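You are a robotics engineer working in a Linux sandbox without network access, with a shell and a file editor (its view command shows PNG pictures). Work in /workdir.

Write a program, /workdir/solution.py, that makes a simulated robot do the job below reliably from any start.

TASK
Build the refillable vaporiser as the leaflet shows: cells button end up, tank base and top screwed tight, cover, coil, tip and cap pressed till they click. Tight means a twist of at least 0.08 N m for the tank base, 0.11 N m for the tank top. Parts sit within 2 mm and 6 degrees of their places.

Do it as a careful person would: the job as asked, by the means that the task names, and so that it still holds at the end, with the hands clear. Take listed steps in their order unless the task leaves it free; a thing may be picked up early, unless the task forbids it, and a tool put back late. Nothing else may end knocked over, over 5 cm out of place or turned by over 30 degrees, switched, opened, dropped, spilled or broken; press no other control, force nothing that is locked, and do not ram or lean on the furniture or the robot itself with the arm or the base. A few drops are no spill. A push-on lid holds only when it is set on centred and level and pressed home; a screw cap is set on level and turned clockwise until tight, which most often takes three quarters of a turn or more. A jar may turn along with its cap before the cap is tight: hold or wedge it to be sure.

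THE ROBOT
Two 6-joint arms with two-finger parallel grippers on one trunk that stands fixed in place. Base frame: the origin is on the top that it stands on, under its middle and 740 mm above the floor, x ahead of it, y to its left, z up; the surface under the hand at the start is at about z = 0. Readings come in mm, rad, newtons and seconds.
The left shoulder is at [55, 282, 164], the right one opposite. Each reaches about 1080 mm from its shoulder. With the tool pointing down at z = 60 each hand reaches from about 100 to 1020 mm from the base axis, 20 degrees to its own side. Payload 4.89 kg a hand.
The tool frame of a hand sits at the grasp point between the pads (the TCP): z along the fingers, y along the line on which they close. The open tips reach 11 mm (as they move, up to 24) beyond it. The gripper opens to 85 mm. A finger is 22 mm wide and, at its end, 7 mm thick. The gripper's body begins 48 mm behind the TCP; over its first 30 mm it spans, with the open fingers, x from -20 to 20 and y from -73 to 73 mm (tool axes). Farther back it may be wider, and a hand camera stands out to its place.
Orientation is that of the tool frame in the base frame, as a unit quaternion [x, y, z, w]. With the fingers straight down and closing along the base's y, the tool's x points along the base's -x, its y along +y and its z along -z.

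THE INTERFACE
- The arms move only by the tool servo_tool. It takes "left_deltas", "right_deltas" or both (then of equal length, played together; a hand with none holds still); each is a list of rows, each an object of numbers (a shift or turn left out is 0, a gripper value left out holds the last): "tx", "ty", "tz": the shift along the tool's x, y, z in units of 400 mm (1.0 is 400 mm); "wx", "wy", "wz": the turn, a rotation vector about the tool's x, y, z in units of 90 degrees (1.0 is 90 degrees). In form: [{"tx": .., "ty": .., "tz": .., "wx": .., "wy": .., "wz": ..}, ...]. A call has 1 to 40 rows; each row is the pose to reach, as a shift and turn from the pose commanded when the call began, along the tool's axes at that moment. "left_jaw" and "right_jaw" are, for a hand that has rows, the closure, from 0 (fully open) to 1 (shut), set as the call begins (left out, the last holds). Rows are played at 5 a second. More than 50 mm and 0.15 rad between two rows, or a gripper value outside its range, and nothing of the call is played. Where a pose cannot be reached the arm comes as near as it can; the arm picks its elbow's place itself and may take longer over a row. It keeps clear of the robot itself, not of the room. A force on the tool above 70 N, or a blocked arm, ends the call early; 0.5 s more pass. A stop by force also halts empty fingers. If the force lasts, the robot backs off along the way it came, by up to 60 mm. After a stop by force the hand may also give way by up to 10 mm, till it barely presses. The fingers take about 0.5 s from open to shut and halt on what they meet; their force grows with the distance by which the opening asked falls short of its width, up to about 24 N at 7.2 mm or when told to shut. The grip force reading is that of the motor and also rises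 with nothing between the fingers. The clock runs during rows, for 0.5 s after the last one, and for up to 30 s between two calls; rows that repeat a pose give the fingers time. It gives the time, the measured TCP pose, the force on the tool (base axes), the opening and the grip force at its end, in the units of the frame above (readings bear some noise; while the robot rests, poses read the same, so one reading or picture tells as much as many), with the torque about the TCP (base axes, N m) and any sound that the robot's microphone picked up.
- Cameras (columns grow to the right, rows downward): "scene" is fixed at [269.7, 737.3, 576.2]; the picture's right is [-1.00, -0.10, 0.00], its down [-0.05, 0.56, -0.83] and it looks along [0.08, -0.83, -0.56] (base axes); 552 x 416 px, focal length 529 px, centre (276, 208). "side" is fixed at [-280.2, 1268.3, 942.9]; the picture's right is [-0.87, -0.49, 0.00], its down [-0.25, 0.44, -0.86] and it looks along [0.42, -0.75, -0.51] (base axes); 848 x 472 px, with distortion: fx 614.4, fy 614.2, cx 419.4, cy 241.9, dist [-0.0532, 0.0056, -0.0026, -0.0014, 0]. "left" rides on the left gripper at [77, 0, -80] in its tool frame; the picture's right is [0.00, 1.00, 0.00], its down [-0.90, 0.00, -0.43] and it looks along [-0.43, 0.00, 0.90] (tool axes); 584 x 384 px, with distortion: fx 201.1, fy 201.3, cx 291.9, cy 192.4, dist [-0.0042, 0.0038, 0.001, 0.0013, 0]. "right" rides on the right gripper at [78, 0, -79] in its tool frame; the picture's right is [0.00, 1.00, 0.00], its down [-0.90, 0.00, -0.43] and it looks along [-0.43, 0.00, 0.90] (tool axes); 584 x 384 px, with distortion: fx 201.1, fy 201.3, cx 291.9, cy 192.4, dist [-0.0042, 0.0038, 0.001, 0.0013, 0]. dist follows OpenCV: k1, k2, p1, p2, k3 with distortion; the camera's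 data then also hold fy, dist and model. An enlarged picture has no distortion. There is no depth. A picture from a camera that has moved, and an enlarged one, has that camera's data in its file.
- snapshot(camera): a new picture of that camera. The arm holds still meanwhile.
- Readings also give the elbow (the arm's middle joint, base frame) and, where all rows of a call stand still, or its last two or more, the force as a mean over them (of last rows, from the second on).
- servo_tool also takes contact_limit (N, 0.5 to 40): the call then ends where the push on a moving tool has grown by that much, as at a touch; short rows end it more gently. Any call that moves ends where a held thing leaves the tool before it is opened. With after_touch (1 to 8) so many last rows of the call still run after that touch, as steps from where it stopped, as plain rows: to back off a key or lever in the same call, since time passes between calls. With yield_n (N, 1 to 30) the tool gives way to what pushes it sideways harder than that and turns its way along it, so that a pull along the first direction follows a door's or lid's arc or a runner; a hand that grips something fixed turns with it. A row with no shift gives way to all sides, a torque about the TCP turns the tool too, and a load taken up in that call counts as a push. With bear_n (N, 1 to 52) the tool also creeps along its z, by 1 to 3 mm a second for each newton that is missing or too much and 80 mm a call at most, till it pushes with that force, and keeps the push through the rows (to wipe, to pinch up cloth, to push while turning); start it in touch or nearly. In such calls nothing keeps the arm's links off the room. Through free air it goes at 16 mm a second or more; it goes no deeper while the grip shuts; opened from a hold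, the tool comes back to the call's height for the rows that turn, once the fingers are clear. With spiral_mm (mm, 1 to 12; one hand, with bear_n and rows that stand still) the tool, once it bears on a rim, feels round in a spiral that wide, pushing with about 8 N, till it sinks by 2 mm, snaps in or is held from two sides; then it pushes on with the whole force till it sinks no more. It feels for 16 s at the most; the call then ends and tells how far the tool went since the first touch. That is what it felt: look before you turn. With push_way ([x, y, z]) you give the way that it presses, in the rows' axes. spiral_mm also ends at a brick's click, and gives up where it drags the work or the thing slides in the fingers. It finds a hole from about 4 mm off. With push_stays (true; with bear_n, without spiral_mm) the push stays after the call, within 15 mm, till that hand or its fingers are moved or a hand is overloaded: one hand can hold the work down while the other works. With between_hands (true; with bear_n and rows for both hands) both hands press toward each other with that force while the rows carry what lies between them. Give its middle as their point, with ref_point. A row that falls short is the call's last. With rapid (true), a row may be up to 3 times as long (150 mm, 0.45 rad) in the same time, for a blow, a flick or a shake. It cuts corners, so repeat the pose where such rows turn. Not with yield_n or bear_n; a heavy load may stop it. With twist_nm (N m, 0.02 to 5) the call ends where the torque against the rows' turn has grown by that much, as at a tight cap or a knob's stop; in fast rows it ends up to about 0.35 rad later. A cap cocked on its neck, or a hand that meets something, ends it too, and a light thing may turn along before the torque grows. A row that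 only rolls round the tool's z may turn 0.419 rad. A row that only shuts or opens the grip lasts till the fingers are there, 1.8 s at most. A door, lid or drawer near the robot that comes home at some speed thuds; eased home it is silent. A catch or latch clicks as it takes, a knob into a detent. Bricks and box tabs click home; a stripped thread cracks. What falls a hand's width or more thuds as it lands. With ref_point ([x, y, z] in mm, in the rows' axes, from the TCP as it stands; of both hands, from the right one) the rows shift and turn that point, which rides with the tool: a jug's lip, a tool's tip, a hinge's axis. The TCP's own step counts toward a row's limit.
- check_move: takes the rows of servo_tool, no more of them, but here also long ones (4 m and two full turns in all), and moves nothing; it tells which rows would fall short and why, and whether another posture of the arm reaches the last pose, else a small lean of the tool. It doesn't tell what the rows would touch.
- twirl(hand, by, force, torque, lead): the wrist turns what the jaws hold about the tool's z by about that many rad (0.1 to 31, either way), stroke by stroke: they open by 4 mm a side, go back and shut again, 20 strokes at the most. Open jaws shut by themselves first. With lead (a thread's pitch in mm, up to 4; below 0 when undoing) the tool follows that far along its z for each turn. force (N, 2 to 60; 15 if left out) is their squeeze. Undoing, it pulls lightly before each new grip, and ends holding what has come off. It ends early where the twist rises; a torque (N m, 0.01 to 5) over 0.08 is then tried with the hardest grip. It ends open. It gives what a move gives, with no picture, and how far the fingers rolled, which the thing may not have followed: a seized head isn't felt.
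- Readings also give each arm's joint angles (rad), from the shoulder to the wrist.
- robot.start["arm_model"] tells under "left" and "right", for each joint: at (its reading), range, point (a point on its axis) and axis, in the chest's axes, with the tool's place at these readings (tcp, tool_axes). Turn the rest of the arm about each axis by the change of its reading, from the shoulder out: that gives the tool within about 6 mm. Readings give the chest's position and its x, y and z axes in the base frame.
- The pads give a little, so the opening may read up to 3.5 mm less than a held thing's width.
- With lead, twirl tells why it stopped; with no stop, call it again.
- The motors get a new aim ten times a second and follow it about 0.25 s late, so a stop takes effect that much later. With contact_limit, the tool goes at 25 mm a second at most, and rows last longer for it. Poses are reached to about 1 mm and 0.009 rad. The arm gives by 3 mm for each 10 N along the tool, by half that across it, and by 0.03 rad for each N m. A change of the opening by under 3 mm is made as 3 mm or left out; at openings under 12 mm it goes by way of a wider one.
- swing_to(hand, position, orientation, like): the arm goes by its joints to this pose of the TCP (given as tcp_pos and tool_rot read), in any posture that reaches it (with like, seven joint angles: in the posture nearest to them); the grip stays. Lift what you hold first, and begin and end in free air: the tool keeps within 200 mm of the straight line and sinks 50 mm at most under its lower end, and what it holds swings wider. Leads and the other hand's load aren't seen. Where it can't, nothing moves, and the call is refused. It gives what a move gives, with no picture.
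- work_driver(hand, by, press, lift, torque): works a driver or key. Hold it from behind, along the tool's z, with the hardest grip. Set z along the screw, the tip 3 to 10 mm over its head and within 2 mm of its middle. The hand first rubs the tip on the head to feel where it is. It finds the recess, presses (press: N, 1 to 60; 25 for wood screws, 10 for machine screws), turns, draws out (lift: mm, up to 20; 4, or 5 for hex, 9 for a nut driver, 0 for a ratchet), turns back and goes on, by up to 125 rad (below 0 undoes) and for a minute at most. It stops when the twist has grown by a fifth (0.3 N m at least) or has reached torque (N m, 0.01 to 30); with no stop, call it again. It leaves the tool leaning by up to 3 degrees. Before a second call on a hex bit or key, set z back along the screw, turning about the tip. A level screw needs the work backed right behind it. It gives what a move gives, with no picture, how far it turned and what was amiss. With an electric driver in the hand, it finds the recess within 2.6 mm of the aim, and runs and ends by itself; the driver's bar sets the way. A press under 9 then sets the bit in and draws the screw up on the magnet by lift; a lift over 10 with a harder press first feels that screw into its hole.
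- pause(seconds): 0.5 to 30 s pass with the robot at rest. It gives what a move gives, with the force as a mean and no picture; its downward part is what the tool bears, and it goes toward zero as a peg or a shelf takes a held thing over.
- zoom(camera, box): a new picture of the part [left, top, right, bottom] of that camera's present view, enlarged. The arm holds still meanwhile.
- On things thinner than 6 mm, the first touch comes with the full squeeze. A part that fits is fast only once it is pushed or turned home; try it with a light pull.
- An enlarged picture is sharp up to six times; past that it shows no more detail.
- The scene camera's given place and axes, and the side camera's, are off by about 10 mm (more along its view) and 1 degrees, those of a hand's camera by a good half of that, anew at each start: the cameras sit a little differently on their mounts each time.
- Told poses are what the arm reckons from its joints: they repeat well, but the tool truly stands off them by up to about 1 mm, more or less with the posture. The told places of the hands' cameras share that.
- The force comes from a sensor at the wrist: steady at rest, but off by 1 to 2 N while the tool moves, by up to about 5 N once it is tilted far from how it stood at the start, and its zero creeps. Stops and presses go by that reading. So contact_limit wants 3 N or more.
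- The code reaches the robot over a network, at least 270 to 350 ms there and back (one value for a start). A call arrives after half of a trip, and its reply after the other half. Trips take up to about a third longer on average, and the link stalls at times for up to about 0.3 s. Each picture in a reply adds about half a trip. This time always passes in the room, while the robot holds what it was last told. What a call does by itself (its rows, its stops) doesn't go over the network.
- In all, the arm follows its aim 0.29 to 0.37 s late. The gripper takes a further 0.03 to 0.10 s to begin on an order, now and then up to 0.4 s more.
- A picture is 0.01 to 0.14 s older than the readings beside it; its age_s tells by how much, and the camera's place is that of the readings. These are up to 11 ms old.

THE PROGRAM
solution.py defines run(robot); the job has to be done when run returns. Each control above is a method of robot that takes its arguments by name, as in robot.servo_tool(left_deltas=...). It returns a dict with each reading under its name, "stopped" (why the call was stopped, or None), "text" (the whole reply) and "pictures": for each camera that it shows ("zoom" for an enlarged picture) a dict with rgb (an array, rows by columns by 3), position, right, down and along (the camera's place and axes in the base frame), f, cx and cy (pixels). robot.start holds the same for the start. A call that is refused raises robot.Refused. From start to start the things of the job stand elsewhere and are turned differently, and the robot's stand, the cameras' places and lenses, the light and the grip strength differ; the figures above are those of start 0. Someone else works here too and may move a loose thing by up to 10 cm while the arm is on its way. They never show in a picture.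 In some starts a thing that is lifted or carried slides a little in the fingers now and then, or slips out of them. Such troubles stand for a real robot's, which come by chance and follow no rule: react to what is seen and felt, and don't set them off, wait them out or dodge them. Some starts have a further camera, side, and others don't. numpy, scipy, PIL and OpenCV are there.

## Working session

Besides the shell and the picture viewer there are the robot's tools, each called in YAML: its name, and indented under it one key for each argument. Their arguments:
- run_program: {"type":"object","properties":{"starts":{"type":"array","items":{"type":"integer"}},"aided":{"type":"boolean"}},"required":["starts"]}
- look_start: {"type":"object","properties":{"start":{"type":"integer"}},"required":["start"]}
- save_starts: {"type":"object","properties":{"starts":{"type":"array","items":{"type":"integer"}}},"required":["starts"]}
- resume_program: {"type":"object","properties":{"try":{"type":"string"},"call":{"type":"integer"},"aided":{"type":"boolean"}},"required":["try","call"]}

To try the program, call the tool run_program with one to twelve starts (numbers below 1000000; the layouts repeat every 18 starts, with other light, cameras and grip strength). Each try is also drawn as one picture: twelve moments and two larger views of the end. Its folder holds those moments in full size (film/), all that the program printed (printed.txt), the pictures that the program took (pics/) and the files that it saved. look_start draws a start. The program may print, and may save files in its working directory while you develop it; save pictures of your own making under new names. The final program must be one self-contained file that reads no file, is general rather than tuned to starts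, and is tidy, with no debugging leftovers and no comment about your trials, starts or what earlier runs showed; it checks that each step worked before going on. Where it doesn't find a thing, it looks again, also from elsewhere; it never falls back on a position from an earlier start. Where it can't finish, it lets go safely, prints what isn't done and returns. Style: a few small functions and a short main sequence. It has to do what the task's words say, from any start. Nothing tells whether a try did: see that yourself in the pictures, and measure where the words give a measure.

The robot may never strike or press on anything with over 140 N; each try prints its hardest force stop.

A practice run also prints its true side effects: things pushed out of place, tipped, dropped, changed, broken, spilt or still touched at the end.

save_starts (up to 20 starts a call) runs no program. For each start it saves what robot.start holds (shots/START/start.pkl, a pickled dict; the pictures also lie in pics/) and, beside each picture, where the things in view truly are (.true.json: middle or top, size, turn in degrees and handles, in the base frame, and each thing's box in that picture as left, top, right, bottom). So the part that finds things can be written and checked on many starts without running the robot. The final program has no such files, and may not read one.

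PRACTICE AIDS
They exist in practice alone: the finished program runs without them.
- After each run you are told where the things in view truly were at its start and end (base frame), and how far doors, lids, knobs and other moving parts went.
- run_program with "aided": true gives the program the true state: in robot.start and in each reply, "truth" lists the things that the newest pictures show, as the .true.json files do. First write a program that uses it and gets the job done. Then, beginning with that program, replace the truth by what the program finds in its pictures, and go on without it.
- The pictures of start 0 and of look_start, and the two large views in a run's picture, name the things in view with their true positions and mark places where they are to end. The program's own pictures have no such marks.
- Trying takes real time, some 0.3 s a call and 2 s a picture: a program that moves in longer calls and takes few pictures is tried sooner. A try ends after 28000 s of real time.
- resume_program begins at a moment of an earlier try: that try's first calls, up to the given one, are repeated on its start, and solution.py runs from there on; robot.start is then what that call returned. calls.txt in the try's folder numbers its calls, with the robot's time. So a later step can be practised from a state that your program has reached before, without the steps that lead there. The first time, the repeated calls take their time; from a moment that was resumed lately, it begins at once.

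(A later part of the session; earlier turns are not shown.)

run_program:
  starts: [2]
  aided: true

```text
start 2: the program ran to its end; ended at 168 s after 106 calls; force stops 0; side effects: w tank base is still touched; picture: runs/007_start2/film.png
truly, at the start (base frame, mm): vaporiser body middle [256.0, 112.0, 38.0], turned -58.0 degrees; battery cell middle [272.0, 200.0, 33.0], turned 115.0 degrees; battery cell middle [408.0, 95.0, 33.0], turned -95.0 degrees; air ring middle [334.0, -79.0, 17.0], turned -90.0 degrees; seal ring middle [334.0, -131.0, 16.0], turned -90.0 degrees; tank tube middle [470.0, 67.0, 13.0], turned -39.0 degrees; cell cover middle [447.0, -12.0, 8.0], turned 94.0 degrees; tank base middle [353.0, -220.0, 15.0], turned -71.0 degrees; heating coil middle [300.0, 27.0, 6.0], turned -60.0 degrees; tank top middle [574.0, -209.0, 12.0], turned -86.0 degrees; drip tip middle [364.0, 141.0, 8.0], turned -123.0 degrees; dust cap middle [274.0, -237.0, 7.0], turned 28.0 degrees; leaflet middle [614.0, 41.0, 133.0], turned -89.0 degrees; dosing plunger middle [384.0, 406.0, 63.0], turned -90.0 degrees; dosing plunger middle [384.0, 450.0, 63.0], turned -90.0 degrees; dosing plunger middle [384.0, 494.0, 63.0], turned -90.0 degrees
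truly, at the end (base frame, mm): vaporiser body middle [257.0, 112.0, 38.0], turned -58.0 degrees; battery cell middle [242.0, 136.0, 39.0], turned 119.0 degrees; battery cell middle [255.0, 116.0, 39.0], turned -94.0 degrees; air ring middle [334.0, -79.0, 17.0], turned -90.0 degrees; seal ring middle [334.0, -131.0, 16.0], turned -90.0 degrees; tank tube middle [470.0, 67.0, 13.0], turned -39.0 degrees; cell cover middle [248.0, 126.0, 69.0], turned 122.0 degrees; tank base middle [270.0, 90.0, 90.0], turned -69.0 degrees; heating coil middle [300.0, 27.0, 6.0], turned -60.0 degrees; tank top middle [574.0, -209.0, 12.0], turned -86.0 degrees; drip tip middle [364.0, 141.0, 8.0], turned -123.0 degrees; dust cap middle [274.0, -237.0, 7.0], turned 28.0 degrees; dosing plunger middle [384.0, 406.0, 63.0], turned -90.0 degrees; thumb nut middle [294.0, 415.0, 9.0], turned -90.0 degrees; leaflet middle [614.0, 41.0, 133.0], turned -89.0 degrees; dosing plunger middle [384.0, 450.0, 63.0], turned -90.0 degrees
[-0.3, 0.3, 0.0] T [-0.05, -0.03, 0.02] w 43.3 0.1 left joints allow a turn about the tool's z of: [2.967, -3.142]
   settle 3 [-0.12 -0.75 -0.17] [-1.   -1.73 -4.44]
   #93 t149.5 l servo2 {'left_jaw': 0.753} p [353.1, -219.9, 31.6] F [-0.4, 0.1, 0.0] T [-0.01, -0.05, 0.02] w 29.6 44.0 left joints allow a turn about the tool's z of: [2.967, -3.142]
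   #94 t151.4 l servo5  p [353.0, -220.3, 76.3] F [0.3, 0.0, -1.1] T [0.01, 0.06, 0.01] w 29.6 44.1 left joints allow a turn about the tool's z of: [2.967, -3.142]
   #95 t154.4 l servo10  p [306.8, 26.5, 173.3] F [-0.1, -0.5, -1.2] T [0.06, -0.01, 0.01] w 29.6 44.1 left joints allow a turn about the tool's z of: [2.618, -3.316]
   #97 t157.0 l servo6  p [263.4, 96.3, 152.7] F [0.0, -0.6, -0.5] T [0.09, 0.03, 0.03] w 29.6 43.9 left joints allow a turn about the tool's z of: [2.618, -3.316]
measure stack [256.36 112.26   0.13] -> [256.92 112.18   0.12] yaw -58.1 0.64 0.66
   #99 t159.1 l servo2  p [270.3, 90.6, 134.8] F [-0.6, -0.2, -0.1] T [0.02, -0.05, 0.02] w 29.6 43.8 left joints allow a turn about the tool's z of: [2.618, -3.316]
inhand tank base [-0.5   0.   30.81] -> [-0.38  0.15 29.83] [  1.04  -0.04 -57.29] 0.4
   #101 t161.3 l servo3  p [269.8, 91.1, 110.3] F [0.1, -0.8, -0.7] T [0.1, 0.04, 0.03] w 29.6 44.6 left joints allow a turn about the tool's z of: [2.618, -3.316]
   #102 t162.8 l servo2  p [270.2, 90.3, 110.1] F [0.1, 0.1, -0.8] T [-0.02, 0.04, 0.02] w 29.6 44.8 left joints allow a turn about the tool's z of: [2.618, -3.316]
   #103 t164.1 l servo2  p [271.5, 90.6, 111.0] F [-0.1, -0.4, -1.0] T [0.03, 0.01, 0.02] w 29.6 44.6 left joints allow a turn about the tool's z of: [2.618, -3.316]
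   #104 t165.4 l servo2  p [270.0, 91.2, 110.4] F [0.2, 0.0, -1.2] T [0.0, 0.04, 0.02] w 29.6 44.6 left joints allow a turn about the tool's z of: [2.618, -3.316]
   #105 t166.7 l servo2  p [270.4, 90.0, 110.4] F [0.0, 0.0, -1.4] T [0.0, 0.04, 0.02] w 29.6 44.1 left joints allow a turn about the tool's z of: [2.618, -3.316]
   settle 3 [-0.11  0.7   0.03] [ 0.97  1.75 -6.22]
   #106 t168.1 l servo4 {'contact_limit': 4} p [270.6, 90.6, 106.5] F [-0.6, 0.8, 0.2] T [0.07, -0.01, 0.01] w 29.6 44.3 left joints allow a turn about the tool's z of: [2.618, -3.316] | stopped in row 3 (left hand): the force on the tool changed by as much as was asked; the commanded pose now lies on the row's line, as far along as the tool got
  >> down off [ 0.31 -0.1   5.07] F [-0.6  0.8  0.2]
roll [ 0.65 -0.1   2.33  2.22  1.57 -0.36]
```

```bash
cd /workdir && ls -la . src dev runs && wc -l src/*.py dev/*.py
```

```text
.:
total 80
drwxr-xr-x  8 agent agent  4096 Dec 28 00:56 .
drwxr-xr-x 22 root  root   4096 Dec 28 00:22 ..
drwxr-xr-x  2 agent agent  4096 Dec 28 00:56 dev
-rw-r--r--  1 agent agent   763 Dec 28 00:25 layouts.py
drwxr-xr-x  2 agent agent  4096 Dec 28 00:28 pics
drwxr-xr-x  9 agent agent  4096 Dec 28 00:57 runs
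drwxr-xr-x 20 agent agent  4096 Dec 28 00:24 shots
-rw-r--r--  1 agent agent 37761 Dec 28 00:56 solution.py
drwxr-xr-x  2 agent agent  4096 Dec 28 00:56 src
drwxr-xr-x  3 agent agent  4096 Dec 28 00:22 start0

dev:
total 108
drwxr-xr-x 2 agent agent 4096 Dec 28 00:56 .
drwxr-xr-x 8 agent agent 4096 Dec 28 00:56 ..
-rw-r--r-- 1 agent agent  389 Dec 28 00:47 M006.pkl
-rw-r--r-- 1 agent agent 2298 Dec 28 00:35 cal1.py
-rw-r--r-- 1 agent agent 2440 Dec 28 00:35 cal2.py
-rw-r--r-- 1 agent agent  244 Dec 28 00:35 cal_005_start15_left_cam.pkl
-rw-r--r-- 1 agent agent  244 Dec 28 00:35 cal_005_start15_left_tcp.pkl
-rw-r--r-- 1 agent agent  244 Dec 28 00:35 cal_005_start15_right_cam.pkl
-rw-r--r-- 1 agent agent  244 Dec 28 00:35 cal_005_start15_right_tcp.pkl
-rw-r--r-- 1 agent agent  244 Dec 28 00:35 cal_005_start3_left_cam.pkl
-rw-r--r-- 1 agent agent  244 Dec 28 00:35 cal_005_start3_left_tcp.pkl
-rw-r--r-- 1 agent agent  244 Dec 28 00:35 cal_005_start3_right_cam.pkl
-rw-r--r-- 1 agent agent  244 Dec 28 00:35 cal_005_start3_right_tcp.pkl
-rw-r--r-- 1 agent agent 1965 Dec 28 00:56 dbg.py
-rw-r--r-- 1 agent agent 1032 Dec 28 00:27 e1.py
-rw-r--r-- 1 agent agent 1484 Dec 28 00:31 e2.py
-rw-r--r-- 1 agent agent 2616 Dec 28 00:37 e3.py
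-rw-r--r-- 1 agent agent 3601 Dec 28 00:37 explib.py
-rw-r--r-- 1 agent agent 1144 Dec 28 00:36 kin.py
-rw-r--r-- 1 agent agent 1295 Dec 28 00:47 m1.py
-rw-r--r-- 1 agent agent 1200 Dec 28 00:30 ortho.py
-rw-r--r-- 1 agent agent  859 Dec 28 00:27 sheet.py
-rw-r--r-- 1 agent agent 5050 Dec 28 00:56 tail_a.py
-rw-r--r-- 1 agent agent 6397 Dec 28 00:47 vis0.py
-rw-r--r-- 1 agent agent 1326 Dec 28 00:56 x1.py

runs:
total 36
drwxr-xr-x 9 agent agent 4096 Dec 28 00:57 .
drwxr-xr-x 8 agent agent 4096 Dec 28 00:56 ..
drwxr-xr-x 4 agent agent 4096 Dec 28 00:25 002_start0
drwxr-xr-x 4 agent agent 4096 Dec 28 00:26 003_start0
drwxr-xr-x 4 agent agent 4096 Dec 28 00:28 004_start0
drwxr-xr-x 4 agent agent 4096 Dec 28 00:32 005_start15
drwxr-xr-x 4 agent agent 4096 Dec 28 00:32 005_start3
drwxr-xr-x 4 agent agent 4096 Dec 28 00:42 006_start2
drwxr-xr-x 4 agent agent 4096 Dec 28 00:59 007_start2

src:
total 48
drwxr-xr-x 2 agent agent 4096 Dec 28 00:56 .
drwxr-xr-x 8 agent agent 4096 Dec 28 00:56 ..
-rw-r--r-- 1 agent agent 1988 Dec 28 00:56 10_geometry.py
-rw-r--r-- 1 agent agent 6722 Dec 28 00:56 20_parts.py
-rw-r--r-- 1 agent agent 4661 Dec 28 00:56 30_arm.py
-rw-r--r-- 1 agent agent 7482 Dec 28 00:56 40_vision.py
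-rw-r--r-- 1 agent agent 8567 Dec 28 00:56 50_motion.py
   80 src/10_geometry.py
  133 src/20_parts.py
   86 src/30_arm.py
  145 src/40_vision.py
  158 src/50_motion.py
   49 dev/cal1.py
   46 dev/cal2.py
   30 dev/dbg.py
   24 dev/e1.py
   27 dev/e2.py
   51 dev/e3.py
   68 dev/explib.py
   22 dev/kin.py
   19 dev/m1.py
   21 dev/ortho.py
   14 dev/sheet.py
   84 dev/tail_a.py
  125 dev/vis0.py
   24 dev/x1.py
 1206 total
```

```bash
cd /workdir && cat src/10_geometry.py src/20_parts.py src/30_arm.py
```

```text
"""Builds the refillable vaporiser of the leaflet. Lengths are in mm, angles in rad."""
import itertools
from dataclasses import dataclass, field

import cv2
import numpy as np
from numpy.linalg import inv, norm
from scipy import ndimage
from scipy.optimize import least_squares
from scipy.spatial import cKDTree
from scipy.spatial.transform import Rotation

X, Y, Z = np.eye(3)
DEG = np.pi / 180


class Setback(Exception):
    """A step went wrong in a way that a new look and a new try may mend."""


# ------------------------------------------------------------------ geometry

def vec(*values):
    return np.array(values, float)


def unit(v):
    return v / (norm(v, axis=-1, keepdims=True) + 1e-12)


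def turn(rotation_vector):
    return cv2.Rodrigues(np.asarray(rotation_vector, float))[0]


def rotation_vector(R):
    return Rotation.from_matrix(R).as_rotvec()


def angle_between(a, b):
    return np.arccos(np.clip(unit(a) @ unit(b), -1, 1))


def pose(place=(0, 0, 0), axes=np.eye(3)):
    T = np.eye(4)
    T[:3, :3], T[:3, 3] = axes, place
    return T


def carry(T, points):
    return points @ T[:3, :3].T + T[:3, 3]


def shifted(T, shift):
    return pose(shift) @ T


def turned(T, rotation, pivot):
    return pose(pivot, turn(rotation)) @ pose(-pivot) @ T


def heading(yaw, pitch=0.0):
    """Axes of a tool that points down and leans by pitch, its camera trailing."""
    return turn(yaw * Z) @ turn(-pitch * Y) @ np.diag([-1.0, 1.0, -1.0])


def yaw_of(direction):
    return np.arctan2(direction[1], direction[0])


def circle(count):
    return np.arange(count) * 2 * np.pi / count


def between(a, b, step, turn_step=0.13):
    """Poses on the straight way from a to b, without a."""
    shift, rotation = b[:3, 3] - a[:3, 3], rotation_vector(b[:3, :3] @ a[:3, :3].T)
    count = int(max(norm(shift) / step, norm(rotation) / turn_step)) + 1
    return [pose(a[:3, 3] + k * shift, turn(k * rotation) @ a[:3, :3]) for k in np.arange(1, count + 1) / count]


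# --------------------------------------------------------------------- parts

class Turned:
    """A solid of revolution. Outside and bore are lists of (radius, height), from below upward."""

    def __init__(self, outside, bore=((0, 0),), at=(0, 0, 0), opaque=True):
        self.outside, self.bore, self.at, self.opaque = vec(*outside), vec(*bore), vec(*at), opaque

    def raised(self, shift):
        return Turned(self.outside, self.bore, self.at + shift, self.opaque)

    def contains(self, points):
        p = points - self.at
        r, z = np.hypot(p[..., 0], p[..., 1]), p[..., 2]
        outer = np.interp(z, self.outside[:, 1], self.outside[:, 0], left=0, right=0)
        return (r < outer) & (r >= np.interp(z, self.bore[:, 1], self.bore[:, 0]))

    def lines(self, eye):
        """Its circles, and its flanks as seen from the eye, as lists of points."""
        found = []
        for r, z in np.vstack([self.outside, self.bore]):
            a = np.linspace(0, 2 * np.pi, int(6 * r) + 1)
            found.append(np.c_[r * np.cos(a), r * np.sin(a), np.full(len(a), z)])
        eye = eye - self.at
        for (r0, z0), (r1, z1) in zip(self.outside, self.outside[1:]):
            if z1 - z0 > 1.5 and r0 == r1 and r0 < norm(eye[:2]):
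                for a in yaw_of(eye) + np.arccos(r0 / norm(eye[:2])) * vec(1, -1):
                    found.append(np.linspace(*(vec(r0 * np.cos(a), r0 * np.sin(a), z) for z in (z0, z1)), int(z1 - z0) + 1))
        return [line + self.at for line in found]

    def skin(self):
        heights = np.union1d(self.outside[:, 1], np.arange(self.outside[0, 1], self.outside[-1, 1], 3))
        rings = np.vstack([self.outside, np.c_[np.interp(heights, self.outside[:, 1], self.outside[:, 0]), heights]])
        return self.at + vec(*[(r * np.cos(a), r * np.sin(a), z) for r, z in rings for a in circle(24)])


class Block:
    """A box between two corners."""
    opaque = True

    def __init__(self, low, high):
        self.low, self.high = vec(*low), vec(*high)

    def raised(self, shift):
        return Block(self.low + shift, self.high + shift)

    def contains(self, points):
        return ((points > self.low) & (points < self.high)).all(-1)

    def lines(self, eye):
        corners = vec(*itertools.product(*zip(self.low, self.high)))
        return [np.linspace(a, b, int(norm(a - b) / 1.5) + 2)
                for a, b in itertools.combinations(corners, 2) if (a != b).sum() == 1]

    def skin(self):
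        grid = vec(*itertools.product(*(np.linspace(a, b, int((b - a) / 3) + 2) for a, b in zip(self.low, self.high))))
        return grid[~self.contains(grid)]


def ring(inner, outer, height, chamfer):
    return Turned([(outer - chamfer, 0), (outer, chamfer), (outer, height - chamfer), (outer - chamfer, height)],
                  [(inner + chamfer, 0), (inner, chamfer), (inner, height - chamfer), (inner + chamfer, height)])


def mark(radius, at):
    return Turned([(radius, 0)], at=at, opaque=False)


def outline(pieces, eye, screens=()):
    """The edge points of a shape that the eye can see, and their directions."""
    lines = [line for piece in pieces for line in piece.lines(eye) if len(line) > 1]
    points = np.vstack([(line[1:] + line[:-1]) / 2 for line in lines])
    ways = unit(np.vstack([np.diff(line, axis=0) for line in lines]))
    rays = points[:, None] + unit(eye - points)[:, None] * np.geomspace(0.5, 70, 28)[:, None]
    hidden = np.zeros(len(points), bool)
    for piece, into in [(piece, np.eye(4)) for piece in pieces] + list(screens):
        if piece.opaque:
            hidden |= piece.contains(carry(into, rays)).any(1)
    return points[~hidden], ways[~hidden]


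@dataclass(eq=False)
class Part:
    """A part of the kit. Its frame lies at the middle of its foot, z up as it is built in."""
    name: str
    pieces: list
    colour: str
    seat: tuple = (0, 0, 0)      # where its foot ends, in the body's frame
    width: float = 0             # between the pads
    grip: float = 0              # height of the fingertips over its foot
    squeeze: float = 9           # by how much the jaws are asked to undercut the width
    lying: float = 90 * DEG      # its tilt when it lies on its side
    place: np.ndarray = None     # its pose on the bench, once it is found
    mistaken: list = field(default_factory=list)

    def __post_init__(self):
        self.skin = np.vstack([piece.skin() for piece in self.pieces])
        self.height = self.skin[:, 2].max()
        self.middle = Z * self.height / 2
        self.round = not isinstance(self.pieces[0], Block)
        self.seat = vec(*self.seat)


BAYS, STACK = (-28.0, -4.5), 25.8


def make_kit():
    body = [Block((-42, -16, 0), (9, 16, 60)), Block((9.6, -16, 0), (42, 16, 76)),
            mark(11, (STACK, 0, 76)), mark(5.1, (STACK, 0, 76))] + [mark(10.5, (x, 0, 60)) for x in BAYS]
    cell = [Turned([(8.3, 0), (9, .7), (9, 53.5), (9, 59.5), (9, 63.2), (8.3, 64), (6.8, 64), (3.9, 64), (3.9, 65)])]
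    cover = [Block((-25.4, -16, 0), (25.4, 16, 15.4))]
    base = [Turned([(3.5, 0), (3.5, 5.5), (15, 5.5), (15, 13.5), (12.7, 13.5), (12.7, 21), (11, 21), (11, 29.5), (10, 30.5)],
                   [(0, 21.5), (6.2, 21.5), (6.2, 29.4), (7.3, 30.5)])]
    coil = [Turned([(5.2, 0), (6, .8), (6, 3.3), (6, 4.3), (6, 7), (6, 26.2), (5.2, 27)], [(0, 20), (3, 20), (3, 27)])]
    tube = [Turned([(14, 0), (14, 26)], [(12, 0), (12, 26)], opaque=False)]
    top = [Turned([(9, 0), (9, 8.5), (11.4, 8.5), (11.4, 12), (15, 12), (15, 24)],
                  [(7.2, 0), (6.2, 1), (6.2, 9), (0, 9), (0, 17), (5.2, 17), (5.2, 22.9), (6.3, 24)])]
    tip = [Turned([(4.3, 0), (5, .7), (5, 6), (7.5, 6), (7.5, 21), (6.5, 22)], [(2.8, 0), (2.8, 22)])]
    cap = [Turned([(10.5, 0), (10.5, 12.8), (9.3, 14)], [(7.8, 0), (7.8, 12), (0, 12)])]
    return [Part("body", body, "red", width=32, grip=48),
            Part("first cell", cell, "green", (BAYS[0], 0, 3), 18, 52),
            Part("second cell", cell, "green", (BAYS[1], 0, 3), 18, 52),
            Part("cover", cover, "dark", (-16.5, 0, 60), 32, 4),
            Part("tank base", base, "steel", (STACK, 0, 70.5), 30, 7, lying=103 * DEG),
            Part("air ring", [ring(13.1, 15.3, 7, .5)], "yellow", (STACK, 0, 84), 30.6, 1.2),
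            Part("coil", coil, "yellow", (STACK, 0, 92), 12, 13),
            Part("seal ring", [ring(11.5, 14.3, 3.6, .6)], "orange", (STACK, 0, 91.5), 28.6, 0, squeeze=1.5),
            Part("tube", tube, "glass", (STACK, 0, 95), 28, 12),
            Part("tank top", top, "dark", (STACK, 0, 109), 30, 13),
            Part("drip tip", tip, "white", (STACK, 0, 127), 15, 9),
            Part("dust cap", cap, "yellow", (STACK, 0, 137), 21, 3, squeeze=2.5)]


# ------------------------------------------------------- the arms' geometry

SHOULDER = vec(60, -420, 164)
JOINT_LOW = vec(-2.9, -1.55, 0.25, -1.05, 0.35, -2.98)
JOINT_HIGH = vec(2.9, 1.85, 2.78, 4.65, 2.75, 2.98)
MAST = np.array([(0, 0, 15, 58), (0, 0, 55, 45)] + [(x, 0, 88, 30) for x in range(-110, 51, 20)]
                + [(-0.25 * (z - 90), 0, z, 26) for z in range(110, 1000, 25)], float)


def arm_spheres(joints, side):
    """For rows of joint angles: spheres (x, y, z, radius) that fill the arm, and the tool's poses."""
    pan, lift, elbow, wrist, bend, roll = (angle[:, None] for angle in np.atleast_2d(joints).T)
    out, inward = np.cos(pan) * X + np.sin(pan) * Y, np.cos(pan) * Y - np.sin(pan) * X
    droop = lift + elbow - wrist
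    link = np.cos(droop) * out - np.sin(droop) * Z
    along = np.sin(bend) * np.cross(inward, link) + np.cos(bend) * inward
    across = -np.cos(roll) * link - np.sin(roll) * np.cross(along, link)
    upper = 425 * (np.sin(lift) * out + np.cos(lift) * Z)
    fore = 392 * (np.sin(lift + elbow) * out + np.cos(lift + elbow) * Z)
    knee = SHOULDER + 7 * inward + upper
    hub = knee + fore + 127 * inward + 100 * link
    spheres = ([(SHOULDER + k * inward, 66) for k in (0, 70, 140)] + [(SHOULDER - 125 * Z + 0 * out, 78)]
               + [(SHOULDER + 138 * inward + k * upper, 56) for k in np.arange(1, 8) / 8]
               + [(knee + k * inward, 61) for k in (5, 70, 135)] + [(knee + k * fore, 45) for k in np.arange(1, 9) / 9]
               + [(knee + fore + k * inward, 47) for k in (-15, 35, 85, 130)] + [(hub - k * link, 47) for k in (50, 120)]
               + [(hub + k * along, 46) for k in (-15, 35, 85)])
    mirror = vec(1, -side, 1)
    tool = np.tile(np.eye(4), (len(out), 1, 1))
    tool[:, :3, 0], tool[:, :3, 2], tool[:, :3, 3] = across * mirror, along * mirror, (hub + 242 * along) * mirror
    tool[:, :3, 1] = np.cross(tool[:, :3, 2], tool[:, :3, 0])
    return np.stack([np.c_[at * mirror, np.full(len(out), r)] for at, r in spheres], 1), tool


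def joints_for(tool, side, limited=True):
    """The joint angles (elbow up) for a pose of the tool, or None."""
    mirror = vec(1, -side, 1)
    across, along = tool[:3, 0] * mirror, tool[:3, 2] * mirror
    hub = tool[:3, 3] * mirror - 242 * along - SHOULDER
    reach = np.sqrt(max(hub[0] ** 2 + hub[1] ** 2 - 134 ** 2, 0))
    pan = yaw_of(hub) - np.arctan2(134, reach)
    out, inward = vec(np.cos(pan), np.sin(pan), 0), vec(-np.sin(pan), np.cos(pan), 0)
    droop = np.arctan2(-along @ out, -along[2])
    link = np.cos(droop) * out - np.sin(droop) * Z
    far, high = reach - 100 * np.cos(droop), hub[2] + 100 * np.sin(droop)
    elbow = np.arccos(np.clip((far ** 2 + high ** 2 - 425 ** 2 - 392 ** 2) / (2 * 425 * 392), -1, 1))
    lift = np.arctan2(far, high) - np.arctan2(392 * np.sin(elbow), 425 + 392 * np.cos(elbow))
    roll = np.arctan2(-across @ np.cross(along, link), -across @ link)
    joints = vec(pan, lift, elbow, lift + elbow - droop, angle_between(along, inward), roll)
    return joints if not limited or (reach > 60 and (joints > JOINT_LOW).all() and (joints < JOINT_HIGH).all()) else None


def fingertip(opening):
    """How far the fingertips reach beyond the grasp point."""
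    return np.sqrt(57.5 ** 2 - (opening / 2 - 5.7) ** 2) - 33


def pad_spheres(opening):
    return vec(*[(x, side * (opening / 2 + 3.4), fingertip(opening) - back, 3.8)
                 for x in (-7.5, -2.5, 2.5, 7.5) for side in (-1, 1) for back in (3.5, 9, 15, 24, 33)])


def hand_spheres(opening):
    """Camera, palm and finger links, in the tool's frame."""
    y, z = opening / 2, fingertip(opening)
    half = ([(0, 25, -68, 24), (0, 54, -84, 22)] + [(x, y + 10, z - back, 6) for x in (-3, 3) for back in (19, 27, 35)]
            + [(0, y + 16 + k * (40 - y), z - 48 - k * (z + 16), 16) for k in (0, .33, .67, 1)]
            + [(x, y + 8, z - 52, 13) for x in (-8, 8)])
    return vec((83, 0, -92, 33), (50, 0, -125, 18), (0, 0, -120, 44), (0, 0, -88, 40),
               *half, *[(x, -y, z, r) for x, y, z, r in half])


def finger_blocks(opening):
    y, z = opening / 2, fingertip(opening)
    return [Block((-11.5, low, -60), (11.5, low + 12, z + .5)) for low in (y - .3, -y - 11.7)]


def spheres_at(tools, spheres):
    places = np.einsum("nij,kj->nki", tools[:, :3, :3], spheres[:, :3]) + tools[:, None, :3, 3]
    return np.dstack([places, np.broadcast_to(spheres[:, 3], places.shape[:2])])


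def gap_between(a, b):
    """The least gap between two sets of spheres, for each row."""
    return (norm(a[..., :, None, :3] - b[..., None, :, :3], axis=-1) - a[..., :, None, 3] - b[..., None, :, 3]).min((-1, -2))
```

```bash
cd /workdir && cat src/40_vision.py src/50_motion.py
```

```text
# ------------------------------------------------------------ fitting shapes

LENS_LEAN = 25.5 * DEG
NOMINAL_MOUNT = pose((77, 0, -80), turn(-LENS_LEAN * Y) @ turn(np.pi / 2 * Z))


def nudged(T, change, pivot=np.zeros(3)):
    """T after a shift and a turn (three numbers each, in the outer axes) about one of its own points."""
    return shifted(turned(T, change[3:6], carry(T, pivot)), change[:3])


class View:
    """A picture from a hand's camera, with the tool's pose and the fingers' opening at that time."""

    def __init__(self, picture, hand):
        self.rgb, self.focal = np.asarray(picture["rgb"]), picture["f"]
        self.centre = vec(picture["cx"], picture["cy"]) - 0.5
        self.hand, self.tool, self.opening = hand, hand.tool, hand.opening
        self.size = vec(*self.rgb.shape[1::-1])
        self.blurs = {}

    @property
    def camera(self):
        return self.tool @ self.hand.mount

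    def pixels(self, in_camera):
        return self.centre + self.focal * in_camera[..., :2] / np.maximum(in_camera[..., 2:], 1)

    def project(self, points):
        return self.pixels(carry(inv(self.camera), points))

    def shows(self, pixels):
        return ((pixels > 2) & (pixels < self.size - 3)).all(-1)

    def colours(self, pixels, blur):
        if blur not in self.blurs:
            self.blurs[blur] = cv2.GaussianBlur(np.sqrt(self.rgb + np.float32(8)) * 20, (0, 0), blur)
        return sample(self.blurs[blur], pixels)

    def trace(self, pieces, in_camera):
        """The visible edge points of a shape, their pixels and their normals in the picture."""
        screens = [(block, self.hand.mount @ in_camera) for block in finger_blocks(self.opening)]
        points, ways = outline(pieces, inv(in_camera)[:3, 3], screens)
        pixels = self.pixels(carry(in_camera, points))
        normals = unit(self.pixels(carry(in_camera, points + 0.1 * ways)) - pixels)[:, ::-1] * (1, -1)
        return points, pixels, normals

    def nearest_edges(self, pixels, normals, reach):
        """How far along each normal the nearest clear edge lies, and how clear it is (0 to 1)."""
        steps = np.arange(-reach - 1, reach + 1.1, 0.5)
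        rays = pixels[:, None] + normals[:, None] * steps[:, None]
        profile = sum(self.colours(rays + k * normals[:, None, ::-1] * (1, -1), 1.0) for k in (-1.5, 0, 1.5)) / 3
        slope = norm(profile[:, 2:] - profile[:, :-2], axis=2)
        before, at, after, steps = slope[:, :-2], slope[:, 1:-1], slope[:, 2:], steps[2:-2]
        clear = ((at >= before) & (at > after)) * at ** 2 / (at ** 2 + 9)
        best = np.arange(len(at)), np.argmax(clear * at ** 0.25 * np.exp(-(steps / reach) ** 2), 1)
        finer = 0.25 * (after - before)[best] / np.maximum((2 * at - before - after)[best], 1e-6)
        return steps[best[1]] + np.clip(finer, -.25, .25), clear[best] * self.shows(pixels)

    def support(self, pieces, T, shifts, grain):
        """How well the picture's edges follow a shape, for each of many shifts of it."""
        points, _, normals = self.trace(pieces, inv(self.camera) @ T)
        if len(points) < 10:
            return np.zeros(len(shifts))
        points, normals = (a[::len(a) // 120 + 1] for a in (points, normals))
        pixels = self.project(carry(T, points) + shifts[:, None])
        blur = max(1.0, round(0.5 * grain * self.focal / norm(T[:3, 3] - self.camera[:3, 3])))
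        across, along = (norm(self.colours(pixels + way * blur, blur) - self.colours(pixels - way * blur, blur), axis=-1)
                         for way in (normals, normals[:, ::-1] * (1, -1)))
        return (np.maximum(across - along, 0) / (across + 6) * self.shows(pixels)).mean(1)


def sample(image, pixels):
    flat = np.resize(pixels.astype(np.float32).reshape(-1, 2), (pixels.size // 2048 + 1, 1024, 2))
    values = cv2.remap(image, flat, None, cv2.INTER_LINEAR, borderMode=cv2.BORDER_REPLICATE)
    return values.reshape(-1, *image.shape[2:])[:pixels.size // 2].reshape(*pixels.shape[:-1], *image.shape[2:])


def refine(views, pieces, in_camera, leeway, start=None, reaches=(6, 4, 2.5, 2)):
    """Fits the numbers x, expected at 0 within leeway, so that the shape at in_camera(x, view) lies on the
    pictures' edges. Returns them and the share of the shape's edges that the pictures bear out."""
    x = np.zeros(len(leeway)) if start is None else start / leeway
    for reach in reaches:
        matches, borne = [], []
        for view in views:
            points, pixels, normals = view.trace(pieces, in_camera(x * leeway, view))
            if len(points) > 10:
                offsets, clear = view.nearest_edges(pixels, normals, reach)
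                matches.append((view, points, pixels + normals * offsets[:, None], normals, clear))
                borne.append(clear * (abs(offsets) < 1.3))
        if not matches:
            return x * leeway, 0.0

        def misfit(x):
            rows = [x]
            for view, points, edges, normals, clear in matches:
                miss = ((view.pixels(carry(in_camera(x * leeway, view), points)) - edges) * normals).sum(1)
                rows.append(clear * miss / np.sqrt((1 + abs(miss)) * len(miss) / 150))
            return np.concatenate(rows)
        x = least_squares(misfit, x, max_nfev=8).x
    return x * leeway, np.concatenate(borne).mean()


def search(views, pieces, guesses, reach, axes=(X, Y)):
    """The best of the guessed poses, each shifted within reach along two axes, and its support."""
    grain = max(reach / 10, 0.3)
    steps = np.arange(-reach, reach + grain / 2, grain)
    shifts = vec(*[a * axes[0] + b * axes[1] for a in steps for b in steps])
    scores = vec(*[np.mean([view.support(pieces, T, shifts, grain) for view in views], 0) for T in guesses])
    guess, shift = np.unravel_index(scores.argmax(), scores.shape)
    return shifted(guesses[guess], shifts[shift]), scores.max()


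def fit(views, pieces, guess, leeway, pivot=np.zeros(3), frame=np.eye(4)):
    """The shape's pose near the guess, and how well it is borne out. The leeway is along the frame's axes."""
    def placed(x):
        return frame @ nudged(inv(frame) @ guess, x, pivot)
    x, borne = refine(views, pieces, lambda x, view: inv(view.camera) @ placed(x), vec(*leeway))
    return placed(x), borne


def calibrate(hand, views, pieces, guess):
    """Finds how the hand's camera sits on its mount, from views of one standing thing. True if they agree."""
    leeway = vec(5, 5, 5, .012, .012, .012, 15, 15, 1, 1e-6, 1e-6, .1)

    def in_camera(x, view):
        return inv(view.tool @ nudged(NOMINAL_MOUNT, x[:6])) @ nudged(guess, x[6:])
    corners = np.vstack([piece.skin() for piece in pieces])[::40]
    seen = []
    for view in views:
        T = search([view], pieces, [guess], 22)[0]
        T = search([view], pieces, [T], 4)[0]
        seen.append(view.project(carry(fit([view], pieces, T, (9, 9, 9, .01, .01, .05))[0], corners)))

    def misfit(x):
        return np.concatenate([x] + [(view.pixels(carry(in_camera(x * leeway, view), corners)) - pixels).ravel()
                                     for view, pixels in zip(views, seen)])
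    x = least_squares(misfit, np.zeros(12), loss="soft_l1").x * leeway
    x, _ = refine(views, pieces, in_camera, leeway, x)
    hand.mount = nudged(NOMINAL_MOUNT, x[:6])
    place = nudged(guess, x[6:])
    apart = [norm(fit([view], pieces, place, (2, 2, 1e-6, 1e-6, 1e-6, 1e-6))[0][:2, 3] - place[:2, 3]) for view in views]
    return place, apart


# -------------------------------------------------------------------- motion

class Bench:
    """What the arms have to keep clear of."""

    def __init__(self):
        self.right_wall, self.back_wall = -530.0, 630.0
        self.rows = np.arange(-800.0, 1000.0, 4.0)
        self.board_edge = np.full(len(self.rows), 380.0)     # for each row, where a leaning leaflet begins
        self.clutter = np.zeros((0, 3))
        self.parts = []
        self.tree = None

    def rebuild(self, without=()):
        clouds = [carry(part.place, part.skin) for part in self.parts if part.place is not None and part not in without]
        self.tree = cKDTree(np.vstack([self.clutter, vec(0, 0, 0)] + clouds))

    def gap(self, spheres):
        """For each row of spheres, the least gap to the room and to the things on the bench, up to 40 mm."""
        x, y, z, r = np.moveaxis(spheres, -1, 0)
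        gap = np.minimum(y - self.right_wall, self.back_wall - x)
        edge = ndimage.minimum_filter1d(self.board_edge, 3)
        for aside in (0, -15, 15, -40, 40, -70, 70):
            ahead = np.interp(y + aside, self.rows, edge) - x
            board = np.maximum(0.89 * ahead + 0.45 * z, z - 270)
            gap = np.minimum(gap, np.hypot(np.maximum(board, 0), aside) + np.minimum(board, 0) * (aside == 0))
        low = z - r < 220
        gap[low] = np.minimum(gap[low], self.tree.query(spheres[low][:, :3], distance_upper_bound=120)[0])
        return np.minimum((gap - r).min(-1), 40)


class Hand:
    """An arm with its gripper and camera."""

    def __init__(self, robot, name, bench):
        self.robot, self.name, self.bench, self.side = robot, name, bench, 1 if name == "left" else -1
        self.mount, self.other = NOMINAL_MOUNT, None
        self.held = self.hold = None        # the part in the fingers, and its pose in the tool's frame
        self.read(robot.start)
        self.aim = self.tool                # the pose last commanded, from which rows count

    def read(self, reply):
        self.tool = pose(reply[self.name + "_tcp_pos"], Rotation.from_quat(reply[self.name + "_tool_rot"]).as_matrix())
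        self.force, self.torque = (vec(*reply[self.name + key]) for key in ("_contact_force", "_torque"))
        self.opening, self.grip_force = reply[self.name + "_gripper_width"], reply[self.name + "_gripper_force"]
        self.joints = joints_for(self.tool, self.side, limited=False)

    def rows(self, poses):
        steps = [inv(self.aim) @ T for T in poses]
        return [dict(zip(("tx", "ty", "tz", "wx", "wy", "wz"),
                         np.r_[S[:3, 3] / 400, rotation_vector(S[:3, :3]) / (np.pi / 2)].tolist())) for S in steps]

    def servo(self, poses, opening=None, **options):
        """Plays the poses, one a row. Returns the last reply."""
        if opening is not None:
            options[self.name + "_jaw"] = float(np.clip(1 - opening / 85, 0, 1))
        for first in range(0, len(poses), 40):
            batch = poses[first:first + 40]
            reply = self.robot.servo_tool(**{self.name + "_deltas": self.rows(batch)}, **options)
            self.read(reply)
            if reply["stopped"] or "bear_n" in options:
                self.aim = self.tool
                break
            off = norm(self.tool[:3, 3] - batch[-1][:3, 3])
            self.aim = between(batch[-1], self.tool, off / 3.5 + 1e-9)[0] if off < 2.5 else self.tool
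        return reply

    def line(self, goal, step=30, **options):
        return self.servo(between(self.aim, goal, step) + [goal], **options)

    def jaws(self, opening):
        return self.servo([self.aim] * 2, opening)

    def pause(self, seconds=0.5):
        self.read(self.robot.pause(seconds=seconds))

    def picture(self, points=None, box=None):
        """An enlarged picture that holds the points, or the given part of the camera's view."""
        if box is None:
            seen = carry(inv(self.tool @ self.mount), points)
            pixels = vec(292, 192) + 201 * seen[:, :2] / np.maximum(seen[:, 2:], 1)
            size = vec(584, 384) * np.clip((np.ptp(pixels, axis=0) / (584, 384)).max(), 1 / 6, 1)
            corner = np.clip((pixels.min(0) + pixels.max(0) - size) / 2, 0, vec(584, 384) - size)
            box = np.r_[corner, corner + size]
        return View(self.robot.zoom(camera=self.name, box=[float(edge) for edge in box])["pictures"]["zoom"], self)

    def spheres(self, joints=None):
        arm, tools = arm_spheres(self.joints if joints is None else joints, self.side)
        hand = np.vstack([hand_spheres(self.opening), pad_spheres(self.opening)[::5]])
        return np.hstack([arm, spheres_at(tools, hand)])[0]

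    def gaps(self, joints, opening, load=None, touching=False, other=None):
        """For rows of joint angles, the least gap to anything. Pads and load may be touching the bench top."""
        arm, tools = arm_spheres(joints, self.side)
        hand, tips = spheres_at(tools, hand_spheres(opening)), pad_spheres(opening)
        if load is not None:
            tips = np.vstack([tips, np.c_[load, np.full(len(load), 2.0)]])
        tips = spheres_at(tools, tips)
        moving = np.hstack([arm[:, 4:] + (0, 0, 0, 4), hand])
        everything = np.hstack([moving, tips])
        lowest = moving if touching else everything
        fixed = np.vstack([MAST, self.other.spheres()[[0, 3]] if other is None else other]) + (0, 0, 0, 6)
        return np.min([self.bench.gap(everything), (lowest[..., 2] - lowest[..., 3]).min(1) + 5,
                       gap_between(np.hstack([arm[:, 1:3], moving, tips[:, ::7]]), fixed),
                       gap_between(np.hstack([arm[:, 22:], hand]), arm[:, :10]) - 5,
                       gap_between(hand[:, :1], arm[:, 14:25])], 0)

    def load(self):
        return None if self.held is None else carry(self.hold, self.held.skin[::len(self.held.skin) // 40 + 1])

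    def route(self, goal, opening):
        """Joint angles that lead to the goal through free air, or None."""
        other, load = self.other.spheres(), self.load()
        margin = min(14, *(self.gaps(vec(self.joints, goal), opening, load, other=other) - 1.5))

        def leg(a, b):
            return np.linspace(a, b, int(abs(b - a).max() / 0.025) + 2)[1:]

        def free(*stops):
            way = np.vstack([leg(a, b) for a, b in zip(stops, stops[1:])])
            return all(self.gaps(way[k::4], opening, load, other=other).min() > margin for k in (3, 1, 0, 2) if len(way) > k)

        def lifted(joints, height):
            tool = arm_spheres(joints, self.side)[1][0]
            higher = joints_for(shifted(tool, max(height - tool[2, 3], 0) * Z), self.side)
            return joints if higher is None else higher
        ways = [[]] + [[lifted(self.joints, z), lifted(goal, z)] for z in (90, 130, 170, 220, 280, 350)]
        chance = np.random.default_rng(0)
        detours = ([lifted(self.joints, z), np.clip((self.joints + goal) / 2 + chance.normal(0, .4, 6), JOINT_LOW, JOINT_HIGH),
                    lifted(goal, z)] for z in chance.uniform(100, 350, 300))
        for way in itertools.chain(ways, detours):
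            stops = [self.joints, *way, goal]
            if free(*stops):
                return np.vstack([leg(a, b) for a, b in zip(stops, stops[1:])])
        return None

    def travel(self, goal, opening=None):
        """Goes through free air to a pose, setting the jaws on the way."""
        self.bench.rebuild()
        joints = joints_for(goal, self.side)
        way = None if joints is None else self.route(joints, max(self.opening, opening or 0))
        if way is None:
            raise Setback(f"the {self.name} arm finds no free way")
        dense, poses = arm_spheres(way, self.side)[1], [self.aim]
        for k, (T, after) in enumerate(zip(dense, dense[1:])):
            step = inv(poses[-1]) @ after
            longest = 25 if k < 4 or k > len(dense) - 6 else 45
            if norm(step[:3, 3]) > longest or norm(rotation_vector(step[:3, :3])) > 0.135:
                poses += between(poses[-1], T, 48, 0.145)
        reply = self.servo(poses[1:] + between(poses[-1], goal, 48, 0.145) + [goal], opening)
        if reply["stopped"] or norm(self.tool[:3, 3] - goal[:3, 3]) > 6:
            raise Setback(f"the {self.name} arm fell short: {reply['stopped']}")

    def viewpoint(self, point, axes, distance, slant=0.0):
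        """The tool's pose for a look at a point, along a line that slants from the tool's z toward the fingers."""
        return pose(point - axes @ (self.mount[:3, 3] + distance * turn(-slant * Y) @ Z), axes)
```

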